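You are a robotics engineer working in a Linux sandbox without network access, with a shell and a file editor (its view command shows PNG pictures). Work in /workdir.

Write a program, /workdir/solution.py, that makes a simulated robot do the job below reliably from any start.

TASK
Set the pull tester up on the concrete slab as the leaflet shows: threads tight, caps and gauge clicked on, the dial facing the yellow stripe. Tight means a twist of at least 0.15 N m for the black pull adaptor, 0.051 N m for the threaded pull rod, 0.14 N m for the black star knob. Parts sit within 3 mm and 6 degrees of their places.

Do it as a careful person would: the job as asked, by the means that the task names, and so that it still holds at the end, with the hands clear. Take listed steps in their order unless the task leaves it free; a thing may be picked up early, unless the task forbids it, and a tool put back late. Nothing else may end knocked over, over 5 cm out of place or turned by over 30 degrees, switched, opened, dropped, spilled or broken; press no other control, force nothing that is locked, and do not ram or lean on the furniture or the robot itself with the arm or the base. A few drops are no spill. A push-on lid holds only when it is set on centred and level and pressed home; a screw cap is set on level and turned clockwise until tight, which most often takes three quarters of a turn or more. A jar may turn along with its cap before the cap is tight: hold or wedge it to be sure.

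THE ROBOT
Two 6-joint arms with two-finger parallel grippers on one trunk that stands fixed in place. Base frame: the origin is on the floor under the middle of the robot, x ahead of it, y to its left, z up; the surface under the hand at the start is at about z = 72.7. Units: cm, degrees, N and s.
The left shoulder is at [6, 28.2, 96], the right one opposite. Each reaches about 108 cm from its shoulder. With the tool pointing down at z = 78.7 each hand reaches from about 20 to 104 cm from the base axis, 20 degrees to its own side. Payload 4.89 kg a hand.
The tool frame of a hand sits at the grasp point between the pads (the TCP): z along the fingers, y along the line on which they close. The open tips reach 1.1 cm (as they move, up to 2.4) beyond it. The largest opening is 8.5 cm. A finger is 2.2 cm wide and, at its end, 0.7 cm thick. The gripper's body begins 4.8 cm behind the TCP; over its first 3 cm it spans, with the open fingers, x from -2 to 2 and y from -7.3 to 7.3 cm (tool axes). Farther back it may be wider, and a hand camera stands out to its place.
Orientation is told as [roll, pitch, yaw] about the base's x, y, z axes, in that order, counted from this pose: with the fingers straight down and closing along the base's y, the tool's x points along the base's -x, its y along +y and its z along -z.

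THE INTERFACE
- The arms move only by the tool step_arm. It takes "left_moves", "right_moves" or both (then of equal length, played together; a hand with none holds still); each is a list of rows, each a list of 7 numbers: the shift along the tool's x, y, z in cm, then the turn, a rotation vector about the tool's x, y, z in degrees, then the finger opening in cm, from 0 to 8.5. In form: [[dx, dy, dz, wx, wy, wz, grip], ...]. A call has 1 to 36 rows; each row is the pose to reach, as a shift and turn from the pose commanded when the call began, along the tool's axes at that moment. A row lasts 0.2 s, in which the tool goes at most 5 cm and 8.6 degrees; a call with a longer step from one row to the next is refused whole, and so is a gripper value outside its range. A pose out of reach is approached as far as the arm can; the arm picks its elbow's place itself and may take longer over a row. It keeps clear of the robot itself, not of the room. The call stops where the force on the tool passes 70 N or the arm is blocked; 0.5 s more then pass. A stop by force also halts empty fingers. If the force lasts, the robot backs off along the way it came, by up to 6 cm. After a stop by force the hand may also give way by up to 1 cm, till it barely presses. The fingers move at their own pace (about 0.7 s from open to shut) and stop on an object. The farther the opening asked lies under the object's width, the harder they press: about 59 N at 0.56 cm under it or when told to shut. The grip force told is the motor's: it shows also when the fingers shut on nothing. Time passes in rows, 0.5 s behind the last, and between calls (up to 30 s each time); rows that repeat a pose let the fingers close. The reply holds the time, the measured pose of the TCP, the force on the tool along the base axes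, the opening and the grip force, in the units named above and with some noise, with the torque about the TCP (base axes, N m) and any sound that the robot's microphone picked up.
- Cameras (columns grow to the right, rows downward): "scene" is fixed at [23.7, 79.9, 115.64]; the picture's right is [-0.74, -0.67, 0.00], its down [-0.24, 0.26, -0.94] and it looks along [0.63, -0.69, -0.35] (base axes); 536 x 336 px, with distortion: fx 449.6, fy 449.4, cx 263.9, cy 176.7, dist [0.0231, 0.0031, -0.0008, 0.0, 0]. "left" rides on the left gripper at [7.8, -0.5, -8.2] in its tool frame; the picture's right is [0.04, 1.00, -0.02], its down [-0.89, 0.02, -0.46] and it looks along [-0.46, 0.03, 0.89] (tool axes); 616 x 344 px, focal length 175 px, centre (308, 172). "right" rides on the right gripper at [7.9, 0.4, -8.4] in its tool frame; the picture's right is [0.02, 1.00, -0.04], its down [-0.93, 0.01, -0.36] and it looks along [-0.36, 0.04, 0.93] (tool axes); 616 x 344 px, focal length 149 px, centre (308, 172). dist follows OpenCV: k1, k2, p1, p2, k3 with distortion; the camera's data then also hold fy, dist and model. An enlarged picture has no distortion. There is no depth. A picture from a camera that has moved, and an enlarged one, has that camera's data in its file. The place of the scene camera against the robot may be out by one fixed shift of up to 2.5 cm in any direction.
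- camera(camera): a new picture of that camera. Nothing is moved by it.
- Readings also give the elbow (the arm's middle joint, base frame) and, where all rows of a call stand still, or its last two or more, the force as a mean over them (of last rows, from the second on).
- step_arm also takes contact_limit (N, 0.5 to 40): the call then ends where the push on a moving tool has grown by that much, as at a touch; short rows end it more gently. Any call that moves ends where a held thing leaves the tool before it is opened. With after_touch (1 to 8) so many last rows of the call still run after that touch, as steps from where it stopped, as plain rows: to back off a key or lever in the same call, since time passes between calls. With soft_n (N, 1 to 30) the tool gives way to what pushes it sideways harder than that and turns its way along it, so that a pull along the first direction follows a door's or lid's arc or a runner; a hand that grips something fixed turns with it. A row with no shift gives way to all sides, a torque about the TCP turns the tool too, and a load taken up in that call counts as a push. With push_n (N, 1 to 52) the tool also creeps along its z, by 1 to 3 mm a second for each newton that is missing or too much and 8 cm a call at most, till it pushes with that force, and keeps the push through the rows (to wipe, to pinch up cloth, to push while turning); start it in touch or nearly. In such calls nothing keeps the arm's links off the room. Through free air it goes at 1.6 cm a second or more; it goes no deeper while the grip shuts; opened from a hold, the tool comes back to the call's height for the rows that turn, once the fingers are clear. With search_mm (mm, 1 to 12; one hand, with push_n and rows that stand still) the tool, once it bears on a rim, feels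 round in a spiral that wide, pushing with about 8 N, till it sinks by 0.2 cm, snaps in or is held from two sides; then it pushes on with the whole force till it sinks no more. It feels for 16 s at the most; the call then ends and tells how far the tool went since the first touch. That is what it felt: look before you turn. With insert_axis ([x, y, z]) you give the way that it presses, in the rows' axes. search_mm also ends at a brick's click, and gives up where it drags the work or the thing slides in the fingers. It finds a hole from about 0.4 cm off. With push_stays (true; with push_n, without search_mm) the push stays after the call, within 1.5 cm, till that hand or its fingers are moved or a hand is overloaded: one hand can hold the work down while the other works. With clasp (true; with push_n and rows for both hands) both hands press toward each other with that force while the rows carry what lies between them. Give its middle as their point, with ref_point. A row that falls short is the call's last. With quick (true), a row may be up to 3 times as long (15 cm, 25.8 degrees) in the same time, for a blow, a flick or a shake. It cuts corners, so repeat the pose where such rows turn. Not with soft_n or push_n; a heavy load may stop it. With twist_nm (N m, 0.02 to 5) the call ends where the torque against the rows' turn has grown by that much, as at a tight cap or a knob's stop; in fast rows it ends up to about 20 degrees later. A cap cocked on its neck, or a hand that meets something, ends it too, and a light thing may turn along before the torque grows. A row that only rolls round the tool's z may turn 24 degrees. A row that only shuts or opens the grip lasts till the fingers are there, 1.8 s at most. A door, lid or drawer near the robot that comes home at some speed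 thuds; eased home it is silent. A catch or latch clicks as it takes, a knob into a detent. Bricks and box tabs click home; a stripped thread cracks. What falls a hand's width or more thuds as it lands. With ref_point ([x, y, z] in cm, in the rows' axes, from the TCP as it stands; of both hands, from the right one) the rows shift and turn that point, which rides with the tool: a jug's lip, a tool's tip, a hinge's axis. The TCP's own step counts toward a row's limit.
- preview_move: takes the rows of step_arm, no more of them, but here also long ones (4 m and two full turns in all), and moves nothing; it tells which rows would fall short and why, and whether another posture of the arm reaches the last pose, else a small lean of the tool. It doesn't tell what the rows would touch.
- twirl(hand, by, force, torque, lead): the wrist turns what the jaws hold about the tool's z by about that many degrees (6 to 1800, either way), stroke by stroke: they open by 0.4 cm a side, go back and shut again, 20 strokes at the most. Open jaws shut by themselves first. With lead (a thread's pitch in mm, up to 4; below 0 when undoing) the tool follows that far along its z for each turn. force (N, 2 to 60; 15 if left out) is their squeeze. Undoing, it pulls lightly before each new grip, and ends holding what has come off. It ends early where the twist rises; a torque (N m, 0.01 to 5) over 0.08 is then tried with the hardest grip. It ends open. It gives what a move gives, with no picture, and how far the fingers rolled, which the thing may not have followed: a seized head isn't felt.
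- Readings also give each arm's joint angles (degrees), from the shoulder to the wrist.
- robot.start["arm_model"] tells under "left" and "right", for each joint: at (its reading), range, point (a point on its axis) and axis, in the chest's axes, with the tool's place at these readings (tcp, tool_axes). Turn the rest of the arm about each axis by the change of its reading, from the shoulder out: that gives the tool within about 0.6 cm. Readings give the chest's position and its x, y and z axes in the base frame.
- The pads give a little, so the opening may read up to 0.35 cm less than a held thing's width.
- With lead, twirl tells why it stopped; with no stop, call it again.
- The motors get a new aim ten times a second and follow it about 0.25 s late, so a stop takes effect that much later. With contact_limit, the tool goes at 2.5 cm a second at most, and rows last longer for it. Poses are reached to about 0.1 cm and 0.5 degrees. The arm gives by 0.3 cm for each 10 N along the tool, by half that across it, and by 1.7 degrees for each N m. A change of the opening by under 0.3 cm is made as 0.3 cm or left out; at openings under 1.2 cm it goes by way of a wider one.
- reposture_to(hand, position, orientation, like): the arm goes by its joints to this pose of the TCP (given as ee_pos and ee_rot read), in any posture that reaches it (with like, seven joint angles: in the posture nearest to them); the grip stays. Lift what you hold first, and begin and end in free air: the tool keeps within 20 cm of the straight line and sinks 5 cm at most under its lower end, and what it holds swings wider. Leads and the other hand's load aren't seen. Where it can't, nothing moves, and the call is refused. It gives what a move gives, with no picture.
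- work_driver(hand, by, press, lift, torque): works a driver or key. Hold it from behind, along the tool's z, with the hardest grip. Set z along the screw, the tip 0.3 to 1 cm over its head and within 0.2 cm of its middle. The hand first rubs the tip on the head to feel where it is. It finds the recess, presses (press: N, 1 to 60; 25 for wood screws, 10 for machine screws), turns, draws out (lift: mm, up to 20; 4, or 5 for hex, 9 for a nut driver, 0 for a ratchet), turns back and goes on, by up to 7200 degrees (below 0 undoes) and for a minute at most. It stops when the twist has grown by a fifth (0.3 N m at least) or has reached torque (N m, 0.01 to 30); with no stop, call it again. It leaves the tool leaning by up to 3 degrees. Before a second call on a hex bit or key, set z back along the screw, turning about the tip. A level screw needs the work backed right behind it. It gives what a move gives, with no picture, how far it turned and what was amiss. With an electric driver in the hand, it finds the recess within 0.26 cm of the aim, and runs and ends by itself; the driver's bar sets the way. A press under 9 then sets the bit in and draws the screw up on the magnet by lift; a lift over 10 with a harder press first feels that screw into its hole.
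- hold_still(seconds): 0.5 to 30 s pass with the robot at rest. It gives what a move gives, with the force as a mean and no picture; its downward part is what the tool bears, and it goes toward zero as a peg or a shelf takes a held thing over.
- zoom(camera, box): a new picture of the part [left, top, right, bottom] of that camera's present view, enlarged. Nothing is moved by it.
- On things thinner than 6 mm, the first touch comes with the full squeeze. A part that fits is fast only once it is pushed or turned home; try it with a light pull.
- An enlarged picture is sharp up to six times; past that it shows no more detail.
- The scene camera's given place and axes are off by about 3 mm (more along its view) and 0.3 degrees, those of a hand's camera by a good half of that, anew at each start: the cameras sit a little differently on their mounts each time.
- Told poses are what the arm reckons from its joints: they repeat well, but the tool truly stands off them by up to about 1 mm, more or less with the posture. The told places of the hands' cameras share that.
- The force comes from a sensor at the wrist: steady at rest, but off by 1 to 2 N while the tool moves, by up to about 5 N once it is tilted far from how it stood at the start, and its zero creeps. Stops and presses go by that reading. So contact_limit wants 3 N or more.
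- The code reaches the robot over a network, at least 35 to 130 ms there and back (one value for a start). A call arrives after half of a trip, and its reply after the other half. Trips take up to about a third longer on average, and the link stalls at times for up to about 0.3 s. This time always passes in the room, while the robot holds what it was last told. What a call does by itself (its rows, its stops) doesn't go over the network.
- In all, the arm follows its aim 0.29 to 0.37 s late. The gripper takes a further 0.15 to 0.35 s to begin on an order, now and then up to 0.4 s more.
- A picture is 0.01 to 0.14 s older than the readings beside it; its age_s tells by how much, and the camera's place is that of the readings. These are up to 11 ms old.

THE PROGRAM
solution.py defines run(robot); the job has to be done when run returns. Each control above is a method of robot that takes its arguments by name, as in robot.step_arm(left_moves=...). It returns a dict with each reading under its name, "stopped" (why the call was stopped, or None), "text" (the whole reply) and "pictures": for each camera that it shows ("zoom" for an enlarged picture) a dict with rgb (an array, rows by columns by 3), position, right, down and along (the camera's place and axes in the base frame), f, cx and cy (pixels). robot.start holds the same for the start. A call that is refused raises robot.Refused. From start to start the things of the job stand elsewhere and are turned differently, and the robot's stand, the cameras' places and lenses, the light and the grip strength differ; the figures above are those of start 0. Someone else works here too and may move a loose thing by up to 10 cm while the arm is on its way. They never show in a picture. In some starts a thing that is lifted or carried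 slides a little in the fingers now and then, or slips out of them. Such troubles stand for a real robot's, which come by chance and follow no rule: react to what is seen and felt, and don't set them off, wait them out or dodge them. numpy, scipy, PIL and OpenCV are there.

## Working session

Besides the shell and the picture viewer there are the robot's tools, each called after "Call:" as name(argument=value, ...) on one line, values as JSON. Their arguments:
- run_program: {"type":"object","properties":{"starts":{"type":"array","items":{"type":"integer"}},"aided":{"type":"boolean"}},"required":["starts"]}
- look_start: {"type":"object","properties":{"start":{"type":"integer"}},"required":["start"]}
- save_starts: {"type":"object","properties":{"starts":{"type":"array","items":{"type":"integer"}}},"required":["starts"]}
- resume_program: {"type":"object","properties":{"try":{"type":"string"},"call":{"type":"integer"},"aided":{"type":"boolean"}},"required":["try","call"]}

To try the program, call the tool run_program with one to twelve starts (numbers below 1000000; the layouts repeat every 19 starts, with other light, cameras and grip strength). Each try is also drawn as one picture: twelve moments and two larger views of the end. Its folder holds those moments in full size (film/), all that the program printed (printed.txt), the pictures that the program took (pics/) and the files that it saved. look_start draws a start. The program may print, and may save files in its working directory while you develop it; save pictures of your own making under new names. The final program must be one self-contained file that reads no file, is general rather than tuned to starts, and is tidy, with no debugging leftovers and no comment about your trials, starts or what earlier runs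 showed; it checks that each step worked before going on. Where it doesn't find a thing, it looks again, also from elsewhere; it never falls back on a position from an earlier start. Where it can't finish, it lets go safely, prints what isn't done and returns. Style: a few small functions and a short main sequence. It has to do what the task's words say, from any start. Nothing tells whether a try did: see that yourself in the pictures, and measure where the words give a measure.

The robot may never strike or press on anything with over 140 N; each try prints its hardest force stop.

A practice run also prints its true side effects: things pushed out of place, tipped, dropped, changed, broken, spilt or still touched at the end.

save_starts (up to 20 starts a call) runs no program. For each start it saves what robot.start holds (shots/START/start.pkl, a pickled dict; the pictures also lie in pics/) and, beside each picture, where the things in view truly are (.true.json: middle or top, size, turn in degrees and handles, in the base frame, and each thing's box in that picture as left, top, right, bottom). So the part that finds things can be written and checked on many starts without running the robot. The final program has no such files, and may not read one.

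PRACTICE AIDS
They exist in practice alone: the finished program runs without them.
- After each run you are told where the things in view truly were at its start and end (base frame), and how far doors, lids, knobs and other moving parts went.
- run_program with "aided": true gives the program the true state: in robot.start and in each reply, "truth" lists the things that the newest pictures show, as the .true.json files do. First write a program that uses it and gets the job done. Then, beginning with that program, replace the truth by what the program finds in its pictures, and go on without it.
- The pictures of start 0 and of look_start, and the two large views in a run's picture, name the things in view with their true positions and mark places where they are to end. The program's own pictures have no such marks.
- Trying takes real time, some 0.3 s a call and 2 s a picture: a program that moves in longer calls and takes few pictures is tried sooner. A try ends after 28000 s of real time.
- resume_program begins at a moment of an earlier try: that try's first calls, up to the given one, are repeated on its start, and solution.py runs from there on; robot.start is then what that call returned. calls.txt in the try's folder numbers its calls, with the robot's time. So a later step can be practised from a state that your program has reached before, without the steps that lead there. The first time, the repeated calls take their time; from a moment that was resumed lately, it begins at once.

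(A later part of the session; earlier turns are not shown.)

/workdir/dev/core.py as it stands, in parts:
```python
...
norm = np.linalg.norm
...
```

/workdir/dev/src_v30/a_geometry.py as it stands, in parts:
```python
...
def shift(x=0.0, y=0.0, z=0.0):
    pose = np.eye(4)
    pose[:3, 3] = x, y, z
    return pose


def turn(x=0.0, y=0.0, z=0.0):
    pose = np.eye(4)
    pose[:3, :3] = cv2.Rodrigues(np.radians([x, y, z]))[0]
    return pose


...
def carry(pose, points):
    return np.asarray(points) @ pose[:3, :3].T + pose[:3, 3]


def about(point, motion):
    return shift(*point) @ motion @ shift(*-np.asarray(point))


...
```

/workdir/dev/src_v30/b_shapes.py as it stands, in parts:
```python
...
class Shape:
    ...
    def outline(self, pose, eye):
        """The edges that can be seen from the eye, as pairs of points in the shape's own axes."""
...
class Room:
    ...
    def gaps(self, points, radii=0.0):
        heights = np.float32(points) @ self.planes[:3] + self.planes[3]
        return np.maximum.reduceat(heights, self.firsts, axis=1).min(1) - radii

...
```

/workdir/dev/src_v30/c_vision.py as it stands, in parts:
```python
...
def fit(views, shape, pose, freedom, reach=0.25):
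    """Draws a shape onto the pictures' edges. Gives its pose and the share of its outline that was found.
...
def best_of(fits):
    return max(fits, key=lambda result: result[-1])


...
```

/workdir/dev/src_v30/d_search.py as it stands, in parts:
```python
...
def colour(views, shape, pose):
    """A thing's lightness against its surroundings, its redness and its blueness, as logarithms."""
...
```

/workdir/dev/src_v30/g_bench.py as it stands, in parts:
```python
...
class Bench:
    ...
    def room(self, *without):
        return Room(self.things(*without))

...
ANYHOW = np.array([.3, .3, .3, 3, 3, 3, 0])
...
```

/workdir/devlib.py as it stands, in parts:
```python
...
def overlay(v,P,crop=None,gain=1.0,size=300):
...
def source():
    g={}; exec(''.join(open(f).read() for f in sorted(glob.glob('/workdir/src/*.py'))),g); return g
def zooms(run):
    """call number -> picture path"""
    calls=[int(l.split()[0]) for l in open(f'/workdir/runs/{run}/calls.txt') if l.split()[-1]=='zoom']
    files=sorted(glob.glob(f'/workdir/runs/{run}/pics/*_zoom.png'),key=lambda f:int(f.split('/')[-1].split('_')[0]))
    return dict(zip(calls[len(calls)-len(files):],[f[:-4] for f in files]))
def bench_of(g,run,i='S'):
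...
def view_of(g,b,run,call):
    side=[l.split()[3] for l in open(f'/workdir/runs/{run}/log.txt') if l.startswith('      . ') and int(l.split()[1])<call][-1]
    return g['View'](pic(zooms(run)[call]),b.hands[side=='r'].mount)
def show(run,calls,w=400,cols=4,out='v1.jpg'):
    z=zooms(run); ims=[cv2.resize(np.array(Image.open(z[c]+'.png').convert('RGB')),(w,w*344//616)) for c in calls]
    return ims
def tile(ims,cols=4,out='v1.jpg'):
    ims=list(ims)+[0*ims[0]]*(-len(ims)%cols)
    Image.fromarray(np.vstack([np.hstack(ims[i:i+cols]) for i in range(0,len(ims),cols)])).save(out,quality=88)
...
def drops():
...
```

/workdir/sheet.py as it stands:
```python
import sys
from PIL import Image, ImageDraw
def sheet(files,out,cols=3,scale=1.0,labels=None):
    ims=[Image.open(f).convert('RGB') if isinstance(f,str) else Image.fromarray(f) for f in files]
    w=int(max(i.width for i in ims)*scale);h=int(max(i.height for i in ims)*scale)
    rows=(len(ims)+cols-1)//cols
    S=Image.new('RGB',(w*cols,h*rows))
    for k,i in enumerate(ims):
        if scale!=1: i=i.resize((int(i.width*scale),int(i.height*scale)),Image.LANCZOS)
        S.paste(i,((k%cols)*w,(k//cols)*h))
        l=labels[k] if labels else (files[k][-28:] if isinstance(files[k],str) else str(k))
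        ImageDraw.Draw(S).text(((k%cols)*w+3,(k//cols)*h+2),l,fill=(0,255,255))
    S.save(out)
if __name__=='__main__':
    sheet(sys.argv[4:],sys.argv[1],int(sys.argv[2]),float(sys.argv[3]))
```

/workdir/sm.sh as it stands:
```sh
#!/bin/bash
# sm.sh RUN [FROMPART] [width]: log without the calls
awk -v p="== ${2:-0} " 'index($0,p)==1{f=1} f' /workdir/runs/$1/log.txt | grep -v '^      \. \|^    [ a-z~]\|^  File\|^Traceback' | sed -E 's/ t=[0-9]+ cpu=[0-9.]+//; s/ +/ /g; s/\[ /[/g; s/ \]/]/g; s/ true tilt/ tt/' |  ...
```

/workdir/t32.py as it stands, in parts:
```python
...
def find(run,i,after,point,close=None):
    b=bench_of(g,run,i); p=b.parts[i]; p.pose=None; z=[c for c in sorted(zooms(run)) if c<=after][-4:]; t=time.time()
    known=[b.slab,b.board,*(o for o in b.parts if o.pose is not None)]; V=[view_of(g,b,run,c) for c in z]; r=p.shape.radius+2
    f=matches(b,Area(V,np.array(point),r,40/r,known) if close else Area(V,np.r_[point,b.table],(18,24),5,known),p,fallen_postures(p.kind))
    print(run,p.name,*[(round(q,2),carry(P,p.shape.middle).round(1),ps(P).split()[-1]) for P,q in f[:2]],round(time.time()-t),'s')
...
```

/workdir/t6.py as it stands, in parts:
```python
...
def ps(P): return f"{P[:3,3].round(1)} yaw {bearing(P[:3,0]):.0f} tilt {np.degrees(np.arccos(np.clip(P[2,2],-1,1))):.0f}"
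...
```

```bash
cd /workdir && ./sm.sh 030_start52 3 190 | grep -v follow_slab | head -24; echo; ./sm.sh 030_start54 10 190 | grep -v follow_slab | head -14; echo; ./sm.sh 030_start49 2 190 | grep -v follow_slab | head -16
```

```text
== 3 leg call 411 t=919.0
 plan_seating [411] leg right grasp [0. 0. 6.53] pick [63.86 -33.54 81.87] yaw -25.4 tilt 0.0 put [62.09 -2.01 86.56] yaw 43.1 tilt 0.0
 inspect [414] leg q [0.63 0.62 0.37] [63.8 -33.41 75.33] yaw -80.8 tilt 0.0 err [-0.1 -0.01 -0.06] tt 0
 INJECT leg 20
The leg: it slipped out of the fingers.
 matches [443] leg px5 q 0.37 [60.32 -23.05 74.81] yaw 173.8 tilt 90.0 err [0.05 0.08 -0.09] tt 90
 matches [453] leg px6 q 0.25 [60.31 -23.18 74.81] yaw 172.0 tilt 90.0 err [0.05 0.1 -0.09] tt 90
 matches [464] leg px6 q 0.23 [74.4 -15.71 77.46] yaw 75.8 tilt 90.0 err [20.2 11.65 2.56] tt 90
 matches [476] leg px5 q 0.29 [76.75 -5.66 77.33] yaw -102.1 tilt 90.0 err [20.32 12.15 2.43] tt 90
 matches [484] leg px6 q 0.24 [78.4 -16.51 83.68] yaw 79.7 tilt 90.0 err [23.87 10.92 8.78] tt 90
 matches [493] leg px6 q 0.32 [78.61 2.95 77.63] yaw -102.1 tilt 90.0 err [22.18 20.75 2.73] tt 90
 matches [503] leg px5 q 0.20 [52.63 -12.62 74.81] yaw -98.3 tilt 90.0 err [-3.47 5.12 -0.09] tt 90
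 matches [512] leg px6 q 0.31 [60.3 -22.51 74.81] yaw -178.5 tilt 90.0 err [-0. -0.04 -0.09] tt 90
 matches [521] leg px5 q 0.05 [57.02 -63.92 74.81] yaw -95.4 tilt 90.0 err [-8.55 -29.81 -5.49] tt 0
 matches [529] leg px5 q 0.29 [79.06 2.78 77.36] yaw -110.3 tilt 90.0 err [21.95 20.78 2.46] tt 90
 matches [538] leg px6 q 0.32 [78.62 2.94 77.63] yaw -101.8 tilt 90.0 err [22.21 20.74 2.73] tt 90
 matches [549] leg px6 q 0.25 [74.53 -15.77 77.41] yaw 78.0 tilt 90.0 err [20.15 11.63 2.51] tt 90
 seek [549] leg [78.62 2.94 77.63] yaw -101.8 tilt 90.0 err [22.21 20.74 2.73] tt 90
 plan_seating [549] leg None
 plan_relay [549] leg left grasp [-1.31 -1.88 -0.41] pick [76.86 3.73 78.95] yaw -105.9 tilt 55.2 put [47.4 14.66 77.11] yaw -30.0 tilt 5.0
 inspect !! it doesn't lie as it did [555] fits [0.23 0.25 0.23]
The leg: it doesn't lie as it did.
 matches [578] leg px5 q 0.33 [78.49 2.8 77.96] yaw -100.2 tilt 90.0 err [22.22 20.57 3.06] tt 90
 matches [587] leg px6 q 0.32 [78.63 2.94 77.51] yaw -101.8 tilt 90.0 err [22.22 20.74 2.61] tt 90

== 10 ball cage call 684 t=1360.2
 plan_seating [684] ball cage right grasp [-0. 0. 1.68] pick [65. -27.27 77.26] yaw 19.4 tilt 0.0 put [65.95 9.98 93.16] yaw 24.7 tilt 0.0
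 inspect [688] ball cage q [0.82 0.82 0.75] [64.96 -27.36 75.58] yaw -52.4 tilt 0.0 err [-0.14 -0.06 -0.05] tt 0
 INJECT ball cage 32
The ball cage: it slipped out of the fingers.
 matches [723] ball cage px5 q 0.76 [61.73 -4.87 73.9] yaw 45.0 tilt 0.0 err [-0.07 -0.07 -0.03] tt 0
 matches [731] ball cage px11 q 0.65 [61.76 -4.9 73.81] yaw 9.2 tilt 0.8 err [-0.05 -0.1 -0.12] tt 0
 seek [731] ball cage [61.76 -4.9 73.81] yaw 9.2 tilt 0.8 err [-0.05 -0.1 -0.12] tt 0
 plan_seating [731] ball cage None
 plan_relay [731] ball cage None
The ball cage: neither hand has a way to take it.
 matches [757] ball cage px5 q 0.78 [61.75 -4.86 73.9] yaw 9.1 tilt 0.0 err [-0.05 -0.06 -0.03] tt 0
 matches [768] ball cage px11 q 0.66 [61.78 -4.89 73.78] yaw 8.9 tilt 0.8 err [-0.03 -0.09 -0.15] tt 0
 seek [768] ball cage [61.78 -4.89 73.78] yaw 8.9 tilt 0.8 err [-0.03 -0.09 -0.15] tt 0

== 2 pull rod call 244 t=450.3
 plan_seating [244] pull rod left grasp [0. 0. 10.74] pick [55.8 -8.67 84.88] yaw -34.2 tilt 0.0 put [43.5 9.45 90.98] yaw -24.4 tilt 0.0
 inspect [248] pull rod q [0.56 0.57 0.31] [55.77 -8.75 74.14] yaw 155.8 tilt 0.0 err [-0.03 -0.05 -0.06] tt 0
 INJECT pull rod 27
The pull rod: it slipped out of the fingers.
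 matches [278] pull rod px5 q 0.24 [50.14 10.93 80.46] yaw -3.1 tilt 92.0 err [-1.05 -0.36 0.26] tt 90
 matches [290] pull rod px5 q 0.24 [41.16 14.17 79.23] yaw 79.5 tilt 92.0 err [-5.38 -3.03 -0.96] tt 90
 matches [299] pull rod px5 q 0.28 [61.46 9.11 75.26] yaw -93.6 tilt 92.0 err [16.32 3.19 -4.94] tt 90
 matches [308] pull rod px5 q 0.23 [65.92 10.87 82.48] yaw -88.4 tilt 92.0 err [20.27 4.97 2.29] tt 90
 matches [317] pull rod px5 q 0.25 [41.13 14.18 79.23] yaw 79.6 tilt 92.0 err [-5.39 -3.03 -0.96] tt 90
 matches [328] pull rod px5 q 0.20 [43.56 9.68 81.82] yaw -112.7 tilt 21.1 err [-2.69 -3.82 7.14] tt 90
 matches [338] pull rod px5 q 0.25 [39.18 13.68 80.46] yaw 166.2 tilt 92.0 err [-0.78 0.71 0.26] tt 90
 matches [348] pull rod px5 q 0.25 [61.99 9.17 75.96] yaw -91.7 tilt 92.0 err [16.66 3.26 -4.24] tt 90
 matches [359] pull rod px5 q 0.23 [65.73 10.86 82.38] yaw -89.8 tilt 92.0 err [20.21 4.96 2.19] tt 90
 matches [369] pull rod px5 q 0.22 [65.69 10.94 81.46] yaw -90.4 tilt 92.0 err [20.23 5.04 1.26] tt 90
 matches [379] pull rod px5 q 0.27 [63.18 55.54 75.33] yaw 88.4 tilt 92.0 err [17.52 38.25 -4.86] tt 90
```

```bash
cd /workdir && python3 - <<'E'
from devlib import *
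ims=show('030_start44',[680,684,688,692],w=320)
z=sorted(zooms('030_start52')); ims+=show('030_start52',[c for c in z if c<=443][-4:]+[c for c in z if c<=453][-4:],w=320)
z=sorted(zooms('030_start49')); ims+=show('030_start49',[c for c in z if c<=278][-4:],w=320)
z=sorted(zooms('030_start54')); ims+=show('030_start54',[c for c in z if c<=723][-2:]+[c for c in z if c<=731][-2:],w=320)
tile(ims,4)
E
```

```text
(no output)
```

View /workdir/v1.jpg

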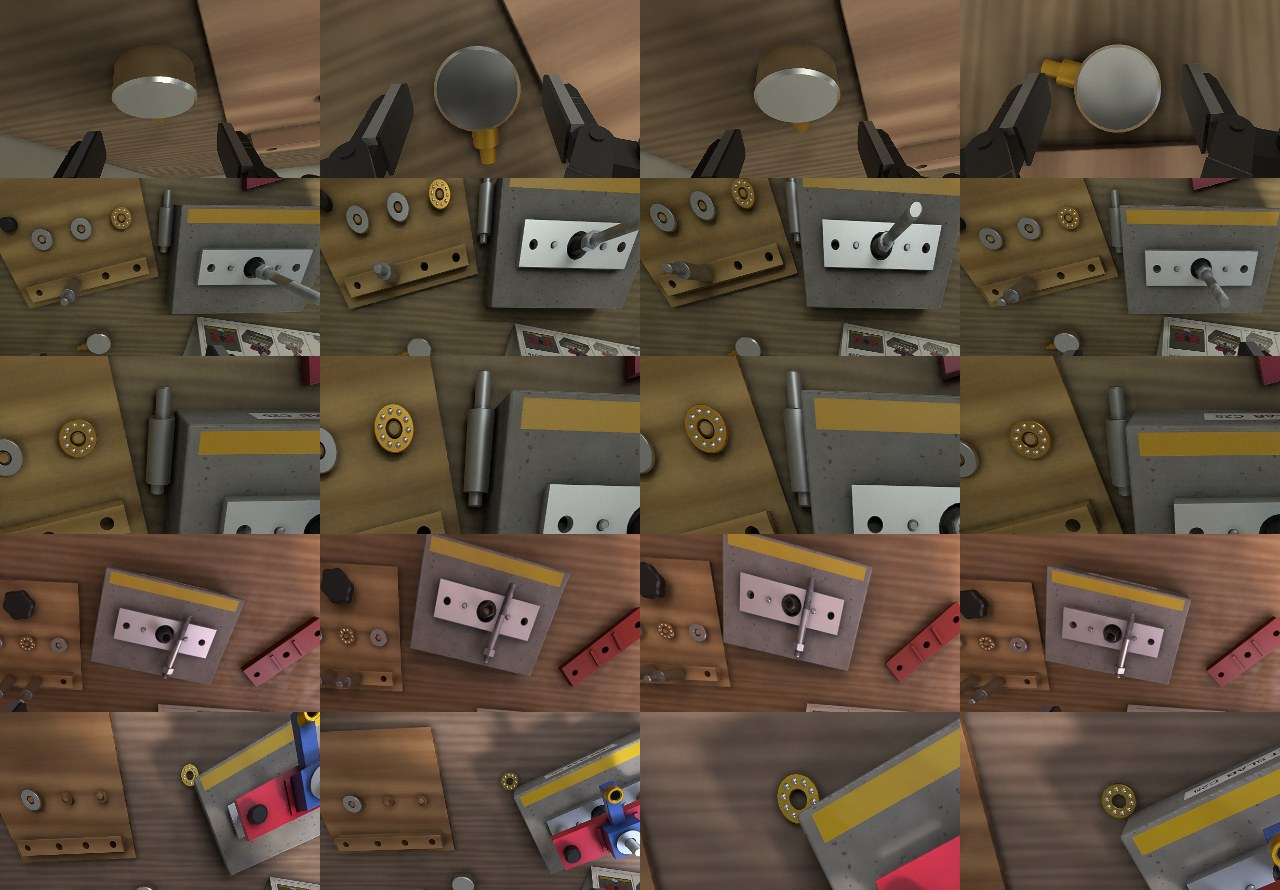

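```bash
cd /workdir && cat t32.py; cat > t38.py <<'E'
from devlib import *
g=source(); globals().update({k:v for k,v in g.items() if k[0]!='_'})
ims=[]
for run,i,calls,P in (('030_start52',3,(443,453),shift(60.32,-23.1,74.85)@turn(z=173.8)@turn(y=90)),('030_start49',2,(278,290),shift(45.5,11.6,80.0)@turn(z=167+10)@turn(y=90)@shift(z=-5.7))):
    b=bench_of(g,run,i); p=b.parts[i]; z=sorted(zooms(run))
    for c in calls:
        views=[view_of(g,b,run,k) for k in z if k<=c][-4:]
        pose,q=best_of(fit(views,p.shape,fit(views,p.shape,about(carry(P,p.shape.middle),turn(z=a))@P@turn(z=s),2*ANYHOW)[0],ANYHOW) for a in range(-12,13,3) for s in (0,30))
        print(run,c,q,carry(pose,p.shape.middle),colour(views,p.shape,pose),[round(fit([v],p.shape,pose,ANYHOW/300,reach=.05)[1],2) for v in views])
        ims+=[overlay(v,carry(pose,p.shape.outline(pose,v.eye)[:,0]),crop=1.2,gain=1.5,size=320) for v in views[:2]]
tile(ims,4)
E
python3 t38.py
```

```text
from t6 import *
import re
def find(run,i,after,point,close=None):
    b=bench_of(g,run,i); p=b.parts[i]; p.pose=None; z=[c for c in sorted(zooms(run)) if c<=after][-4:]; t=time.time()
    known=[b.slab,b.board,*(o for o in b.parts if o.pose is not None)]; V=[view_of(g,b,run,c) for c in z]; r=p.shape.radius+2
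    f=matches(b,Area(V,np.array(point),r,40/r,known) if close else Area(V,np.r_[point,b.table],(18,24),5,known),p,fallen_postures(p.kind))
    print(run,p.name,*[(round(q,2),carry(P,p.shape.middle).round(1),ps(P).split()[-1]) for P,q in f[:2]],round(time.time()-t),'s')
def calls(run,frm): return [c for c in map(int,re.findall(r'matches \[(\d+)',open(f'runs/{run}/log.txt').read())) if c>frm]
if __name__=='__main__':
    find('028_start21',2,calls('028_start21',443)[0],(67,11))
    c=calls('028_start23',700); print(c[:3]); find('028_start23',8,c[0],(78,25)); find('028_start23',8,c[1],(80,26.7,75.5),1)
    b=bench_of(g,'028_start21',2); p=b.parts[2]; v=view_of(g,b,'028_start21',433)
    P=shift(50.2,4.1)@turn(z=30)@resting(p.shape,p.kind.rests[0],b.table); P,q=refine([v],p,P); T,s=fit([v],p.shape,P,ANYHOW*(1,1,.02,1,1,1,0)); print(ps(P),q,ps(T),s)
    tile([overlay(v,carry(X,p.shape.outline(X,v.eye)[:,0]),1.1,1.5,420) for X in (P,T)],cols=2)
030_start52 443 0.5106546945257535 [ 55.448 -22.759  74.744] [ 0.06   0.    -0.064] [np.float64(0.56), np.float64(0.56), np.float64(0.39), np.float64(0.33)]
030_start52 453 0.4690824880922923 [ 55.448 -22.804  74.685] [ 0.     0.    -0.068] [np.float64(0.57), np.float64(0.48), np.float64(0.35), np.float64(0.23)]
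030_start49 278 0.42933345070244006 [45.469 11.584 79.967] [0.057 0.145 0.026] [np.float64(0.42), np.float64(0.44), np.float64(0.41), np.float64(0.33)]
030_start49 290 0.3837222542374028 [45.465 11.617 79.867] [0.031 0.144 0.029] [np.float64(0.33), np.float64(0.38), np.float64(0.45), np.float64(0.2)]
```

View /workdir/v1.jpg

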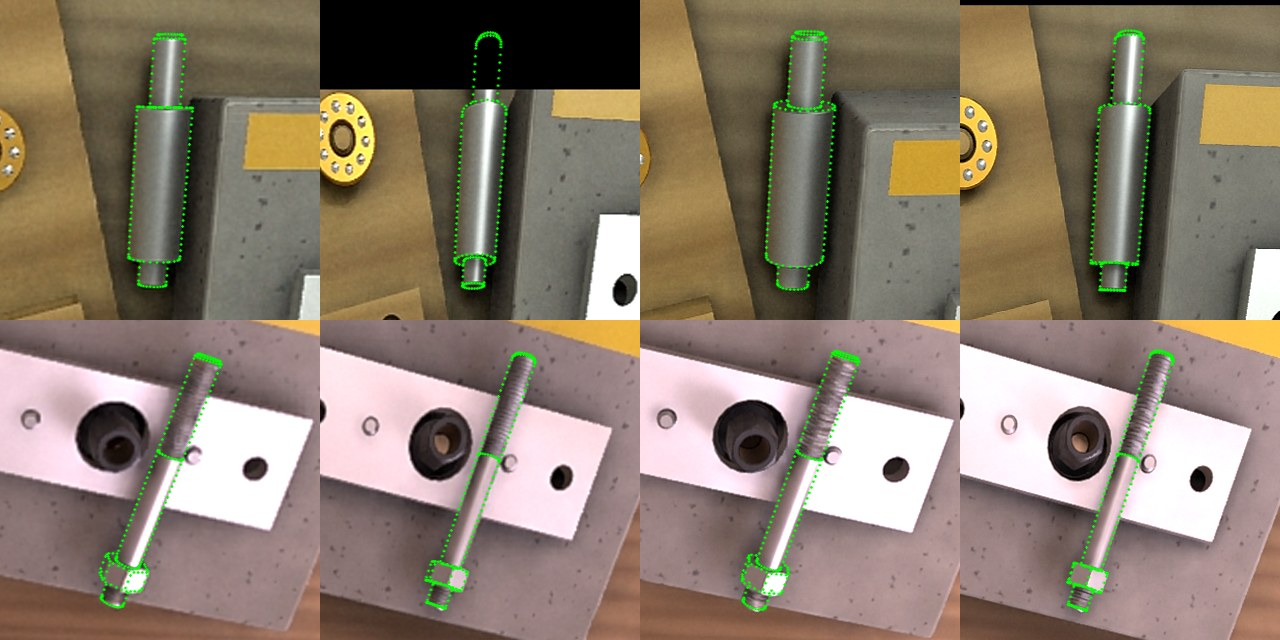

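```bash
cd /workdir && cat > t39.py <<'E'
from t32 import *
J=g['judge']; L=[]
def judge(views,room,part,pose,usual):
    P,s=J(views,room,part,pose,usual); L.append((round(s,2),usual,len(views),ps(pose),ps(P),carry(P,part.shape.middle).round(1),round(fit(views,part.shape,P,ANYHOW/300,reach=.05)[1],2),colour(views,part.shape,P).round(2),room.gaps(carry(P,part.shape.points)).min().round(2))); return P,s
g['judge']=judge
def top(true,n=4):
    for l in sorted([l for l in L if norm(l[5]-true)<2.5],key=lambda l:-l[0])[:n]: print('   ',*l)
    L.clear()
if __name__=='__main__':
    find('030_start52',3,443,(62,-24)); top((55.4,-22.8,74.7))
    find('030_start52',3,453,(55.4,-22.6,74.8),1); top((55.4,-22.8,74.7))
    find('030_start49',2,278,(47,6)); top((45.5,11.6,80))
    find('030_start49',2,290,(44.4,11.2,80.3),1); top((45.5,11.6,80))
E
python3 t39.py
```

```text
030_start52 leg (np.float64(0.37), array([ 55.4, -22.5,  74.8]), '90') (np.float64(0.29), array([ 77.5, -11. ,  80. ]), '90') 9 s
    0.37 True 4 [ 60.1 -22.5  74.8] yaw 179 tilt 90 [ 60.3 -23.   74.8] yaw 174 tilt 90 [ 55.4 -22.5  74.8] 0.37 [ 0.08  0.   -0.06] -0.24
    0.25 False 4 [ 60.1 -22.5  75.8] yaw 179 tilt 90 [ 60.2 -22.6  76.5] yaw 39 tilt 100 [ 55.4 -22.6  75.7] 0.33 [ 0.07  0.   -0.06] -0.08
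030_start52 leg (np.float64(0.28), array([ 55.4, -22.6,  74.8]), '90') (np.float64(0.22), array([ 54.4, -23.5,  74.8]), '90') 5 s
    0.28 True 4 [ 60.1 -22.2  74.8] yaw -177 tilt 90 [ 60.3 -23.2  74.8] yaw 173 tilt 90 [ 55.4 -22.6  74.8] 0.28 [ 0.02  0.   -0.07] -0.21
    0.22 True 4 [ 59.1 -23.6  74.8] yaw 179 tilt 90 [ 49.5 -23.5  74.8] yaw 0 tilt 90 [ 54.4 -23.5  74.8] 0.22 [-0.15  0.06 -0.15] -0.01
    0.17 False 4 [ 60.1 -22.2  75.8] yaw -177 tilt 90 [ 60.4 -22.3  74.9] yaw 79 tilt 92 [ 55.5 -22.6  74.8] 0.26 [ 0.04  0.   -0.07] -0.34
    0.17 False 4 [ 59.  -22.7  79. ] yaw -2 tilt 120 [ 59.2 -22.9  79.3] yaw -36 tilt 120 [ 54.9 -22.8  76.8] 0.22 [-0.07  0.   -0.07] 0.22
030_start49 pull rod (np.float64(0.43), array([61.6, 16.9, 74.7]), '92') (np.float64(0.36), array([61.5, 15. , 74.8]), '92') 11 s
    0.24 True 4 [38.9 11.3 80.5] yaw 179 tilt 92 [50.1 10.9 80.5] yaw -3 tilt 92 [44.5 11.3 80.3] 0.24 [0.   0.15 0.02] 0.1
    0.2 False 4 [38.9 11.3 80.5] yaw 179 tilt 92 [38.9 11.6 80.3] yaw -92 tilt 90 [44.5 11.3 80.3] 0.25 [0.01 0.15 0.02] 0.22
    0.19 False 4 [39.4 11.6 83.3] yaw 177 tilt 107 [39.2 11.9 82.9] yaw -151 tilt 104 [44.7 11.4 81.5] 0.23 [0.06 0.15 0.03] 0.6
030_start49 pull rod (np.float64(0.24), array([40.1,  8.6, 79. ]), '92') (np.float64(0.2), array([44.7,  8.7, 86.7]), '16') 9 s
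    0.19 True 4 [38.9 11.2 80.5] yaw 180 tilt 92 [50.1 10.9 80.5] yaw -4 tilt 92 [44.5 11.3 80.3] 0.19 [-0.07  0.15  0.02] 0.1
    0.16 False 4 [38.9 11.2 80.5] yaw 180 tilt 92 [38.9 11.6 80.3] yaw 104 tilt 90 [44.6 11.2 80.2] 0.21 [-0.06  0.15  0.02] 0.18
    0.15 False 4 [39.4 12.2 83.3] yaw 174 tilt 107 [39.4 12.4 82.9] yaw 177 tilt 105 [44.8 11.6 81.4] 0.2 [0.   0.15 0.03] 0.75
    0.07 False 4 [39.  11.3 78.9] yaw -1 tilt 77 [39.1 11.5 79.2] yaw 47 tilt 80 [44.7 11.3 80.2] 0.16 [-0.03  0.15  0.02] -0.37
```

```bash
cd /workdir && n=0; for f in runs/0{17,18,19,20,22,26,27,29}_*/log.txt; do n=$((n+1)); awk -v f=$f '/^== /{p=$3" "$4} /left the tool/{print p}' $f; done | sed 's/ call//' | sort | uniq -c; ls -d runs/0{17,18,19,20,22,26,27,29}_* | wc -l; for f in runs/0{28,30}_*/log.txt; do awk -v f=$f '/^== /{p=$3" "$4} /left the tool/&&!/INJECTED/{print p}' $f; done | sed 's/ call//' | sort | uniq -c; echo moved; grep -h "doesn't lie as it did\.$" runs/0{22,26,27,29}_*/log.txt | sort | uniq -c; echo slid; grep -h SLID runs/0{22,26,27,29}_*/log.txt | sed -E 's/.*\] ([a-z ]+) q .*/\1/' | sort | uniq -c
```

```text
      4 adaptor
      3 bridge
      1 cap
      3 foot plate
      4 gauge
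      1 leg
      6 load cell
      3 pull rod
      6 star knob
63
      1 bridge
moved
      2 The adaptor: it doesn't lie as it did.
      2 The bridge: it doesn't lie as it did.
      3 The cap: it doesn't lie as it did.
      2 The foot plate: it doesn't lie as it did.
      2 The gauge: it doesn't lie as it did.
      7 The load cell: it doesn't lie as it did.
slid
      5 adaptor
      8 ball cage
     10 bridge
     26 cap
     23 foot plate
     22 gauge
     20 leg
     12 load cell
      4 pull rod
      5 star knob
     14 washer
```

```bash
cd /workdir && grep -l "drops()" t*.py; cat t22.py | head -40; python3 -c "
from devlib import *
D=drops(); print(len(D)); r=D[0]; print({k:(type(v).__name__ if k in('state',) else v) for k,v in r.items() if k not in ('end',)})"
```

```text
t1.py
t2.py
t3.py
t4.py
t5.py
import glob,re,sys
import numpy as np
for f in sorted(glob.glob('runs/02[2-7]*/log.txt')):
    L=open(f).read().split('\n'); size=[]
    for i,l in enumerate(L):
        m=re.search(r'measure_slab.* size ([\d.]+) mount',l)
        if m: size.append(float(m.group(1)))
        if l.startswith('  inspect [') and 'gauge' in l: j=i
        if l.startswith('  plan_') and 'gauge' in l: p=re.findall(r'tilt (\d+)',l)+re.findall(r'grasp (\[.*?\])',l)
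        if l.startswith('  sight_load [') and 'gauge' in l and size:
            g=[(float(m.group(1)),float(m.group(2))) for m in (re.search(r' g ([\d.]+) ([\d.]+)',x) for x in L[j:i]) if m]
            g=[x for x in g if x[1]>10]
            lo=next((x for x in L[i:i+25] if x.startswith('  lower')),'')
            print(f.split('/')[1][1:].replace('_start','.'),*p,f"w {5*np.mean(size):.2f}",g[0],g[-1][0],re.sub(' +',' ',l[l.index(' q '):]).replace('[0. 0. 0.]','').replace('true tilt','tt'),re.sub(' +',' ',lo[lo.find('] ')+1:]))
128
{'i': 0, 'point': array([51.98, -1.45, 84.23]), 'state': 'dict', 'looks': [('right', 125, 126, {'name': 'tester foot plate', 'centre': [45.9, 13.2, 73.2], 'size': [16.2, 5.2, 1.1], 'yaw': -53.0, 'tilt': 0, 'foot_top_z': [72.7, 73.8]}, 192.8), ('right', 129, 130, {'name': 'tester foot plate', 'centre': [45.9, 13.2, 73.2], 'size': [16.2, 5.2, 1.1], 'yaw': -53.0, 'tilt': 0, 'foot_top_z': [72.7, 73.8]}, 195.7), ('right', 132, 133, {'name': 'tester foot plate', 'centre': [45.9, 13.2, 73.2], 'size': [16.2, 5.2, 1.1], 'yaw': -53.0, 'tilt': 0, 'foot_top_z': [72.7, 73.8]}, 197.5), ('right', 135, 136, {'name': 'tester foot plate', 'centre': [45.9, 13.2, 73.2], 'size': [16.2, 5.2, 1.1], 'yaw': -53.0, 'tilt': 0, 'foot_top_z': [72.7, 73.8]}, 199.3)], 't': 184.8, 'run': '021_start1', 's': 1, 'true': {'name': 'tester foot plate', 'centre': [45.9, 13.2, 73.2], 'size': [16.2, 5.2, 1.1], 'yaw': -53.0, 'tilt': 0, 'foot_top_z': [72.7, 73.8]}}
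```

```bash
cd /workdir && cat t4.py; echo ----; cat t5.py; echo; grep -c "seek \[" runs/0{22,26,27,28,29,30}_*/log.txt | awk -F: '{s+=$2} END{print s}'
```

```text
import sys; ks=list(map(int,sys.argv[1:])); sys.argv=['',"0"]
from t2 import *
D=drops(); S={**pickle.load(open('spots0.pkl','rb')),**pickle.load(open('spots1.pkl','rb'))}
ims=[]
for k in ks:
    b,p,V,Z=case(D[k]); P=max(S[k][1],key=lambda e:e[1])[0]
    for v in (Z*4)[:4]: ims.append(overlay(v,carry(P,p.shape.outline(P,v.eye)[::2,0]),1.5,1.3,200))
tile(ims,8)
----
import sys; ks=list(map(int,sys.argv[1:])); sys.argv=['',"0"]
from t2 import *
D=drops(); S={**pickle.load(open('spots0.pkl','rb')),**pickle.load(open('spots1.pkl','rb'))}
from collections import defaultdict
C=defaultdict(list)
for k in sorted(S):
    b,p,V,Z=case(D[k]); P,q,n=max(S[k][1],key=lambda e:e[1])
    if norm(carry(P,p.shape.middle)-D[k]['true']['centre'])<.45: C[p.name].append(np.r_[colour(V,p.shape,P),colour(Z,p.shape,P)[0],fit(Z,p.shape,P,ANYHOW/100,.05)[1],fit(V,p.shape,P,ANYHOW/100,.05)[1],q])
    if k in ks: print(k,[(round(q,2),n,int(np.degrees(np.arccos(np.clip(P[2,2],-1,1)))),round(norm(carry(P,p.shape.middle)-D[k]['true']['centre']),1)) for P,q,n in sorted(S[k][1],key=lambda e:-e[1])[:7]].__repr__().replace('np.float64','').replace('np.float32',''))
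for k,v in C.items(): v=np.array(v); print(k,KINDS[k].colour,'\n  ',v.min(0).round(2),'\n  ',v.max(0).round(2))

170
```

```bash
cd /workdir && cat t2.py | head -30; ls runs/030_start49/pics | tail -4; cat dev/drops.py | head -40
```

```text
from devlib import *
g=source(); globals().update({k:v for k,v in g.items() if k[0]!='_'})
cv2.setNumThreads(1)
def case(r):
    pickle.dump((0,r['state']),open(f"runs/{r['run']}/stateD{sys.argv[1]}.pkl",'wb')); b=bench_of(g,r['run'],'D'+sys.argv[1]); z=zooms(r['run']); b.board.shape=Shape(BOARD,b.size)
    m=b.hands[r['looks'][0][0]=='right'].mount
    return b,b.parts[r['i']],[View(pic(z[l[1]]),m) for l in r['looks']],[View(pic(z[l[2]]),m) for l in r['looks'] if l[2]!=l[1]]
def tilts_of(p):
    most=75 if p.kind.rests==[FLAT] else 345 if p.kind.period==360 else 180
    return p.kind.rests+[t for t in range(0,most+1,15) if min(abs(wrap(t-r)) for r in p.kind.rests)>8]
if __name__=='__main__':
  out={}
  for k,r in enumerate(drops()):
    if k%2!=int(sys.argv[1]): continue
    b,p,V,Z=case(r); t=time.time(); c=np.r_[r['point'][:2],b.table]; known=[b.slab,b.board]+[o for o in b.parts if o.pose is not None]
    LOG.clear(); search(b,Area(V,c,(18,24),5,known),p,tilts_of(p)); L1=list(LOG)
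    LOG.clear(); search(b,Area(Z,np.array(r['true']['centre'])+.3,p.shape.radius+2,40/(p.shape.radius+2),known),p,tilts_of(p))
    out[k]=(L1,list(LOG),time.time()-t)
    pickle.dump(out,open(f'spots{sys.argv[1]}.pkl','wb'))
542_zoom.json
542_zoom.png
544_zoom.json
544_zoom.png

fetch_early=lambda b:None
DROPS=[]
def persist(bench,part):
    i=bench.parts.index(part); print('== ',i,part.name); room=[t for t in bench.fixtures+bench.parts if t is not part]
    plan=part.pose is not None and plan_seating(bench,part,room)
    if not plan: return
    if i==0 and DEV['rng'].random()<.5:
        try: return install(bench,part)
        except Trouble: return
    hand=plan.hand; top=shift(z=part.kind.mouth*bench.size+2.2)@plan.goal
    d=(top-part.pose)[:3,3]; DEV['drop']=DEV['rng'].uniform(5,norm(d[:2])+d[2]-1)
    try:
        for _ in range(2):
            r=take(bench,part,plan)
            if r: break
        if not r: return
        travel(bench,hand,hand.within_reach(top@plan.grasp),part)
    except Trouble as e: print(e)
    DEV['drop']=None; point=hand.pose[:3,3]; hand.load=hand.load[:0]; hand.grip(min(8.5,hand.read('finger_gap')+SPARE)); part.pose=None
    rec=dict(i=i,point=point,state=state(bench),looks=[],t=DEV['t'])
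    h=min(bench.hands,key=lambda h:norm(h.base-point)); h.opening=8.5; centre=np.r_[point[:2],bench.table]; name=part.name.split()[-1]
    def mine(L):
        L=[t for t in L if t['name'].split()[-1]==name and all(norm(o.middle-t['centre'])>1 for o in bench.parts if o.pose is not None and o.name==part.name)]
        return L[0] if L else None
    t=None
    for x,y in ((-3,-7),(13,-7),(13,7),(-3,7)):
        place=np.clip(centre[:2]+(x,y),(30,min(centre[1],-33)),200)
        travel(bench,h,h.within_reach(shift(*place,HIGH)@DOWNWARD,lean=1))
        h.look(centre,17); t=mine(DEV['last']) or t; a=DEV['n']
        if t: h.look(np.array(t['centre']),part.shape.radius+3)
        rec['looks'].append((h.name,a,DEV['n'],t,DEV['t']))
    h.robot.hold_still(seconds=10); h.robot.camera(camera=h.name); t=mine(DEV['last'])
    if not t: h.robot.camera(camera='scene'); t=mine(DEV['last'])
    rec['end']=(t,DEV['t']); DROPS.append(rec); pickle.dump(DROPS,open('drops.pkl','wb')); sys.stdout.flush()
    if t:
        P=resting(part.shape,SIDE if 30<t['tilt']<150 else FLAT,0); P=turn(z=t['yaw']-90*(part.name in FACING_STRIPE))@P
        part.pose=shift(*np.array(t['centre'])-carry(P,part.shape.middle))@P
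```

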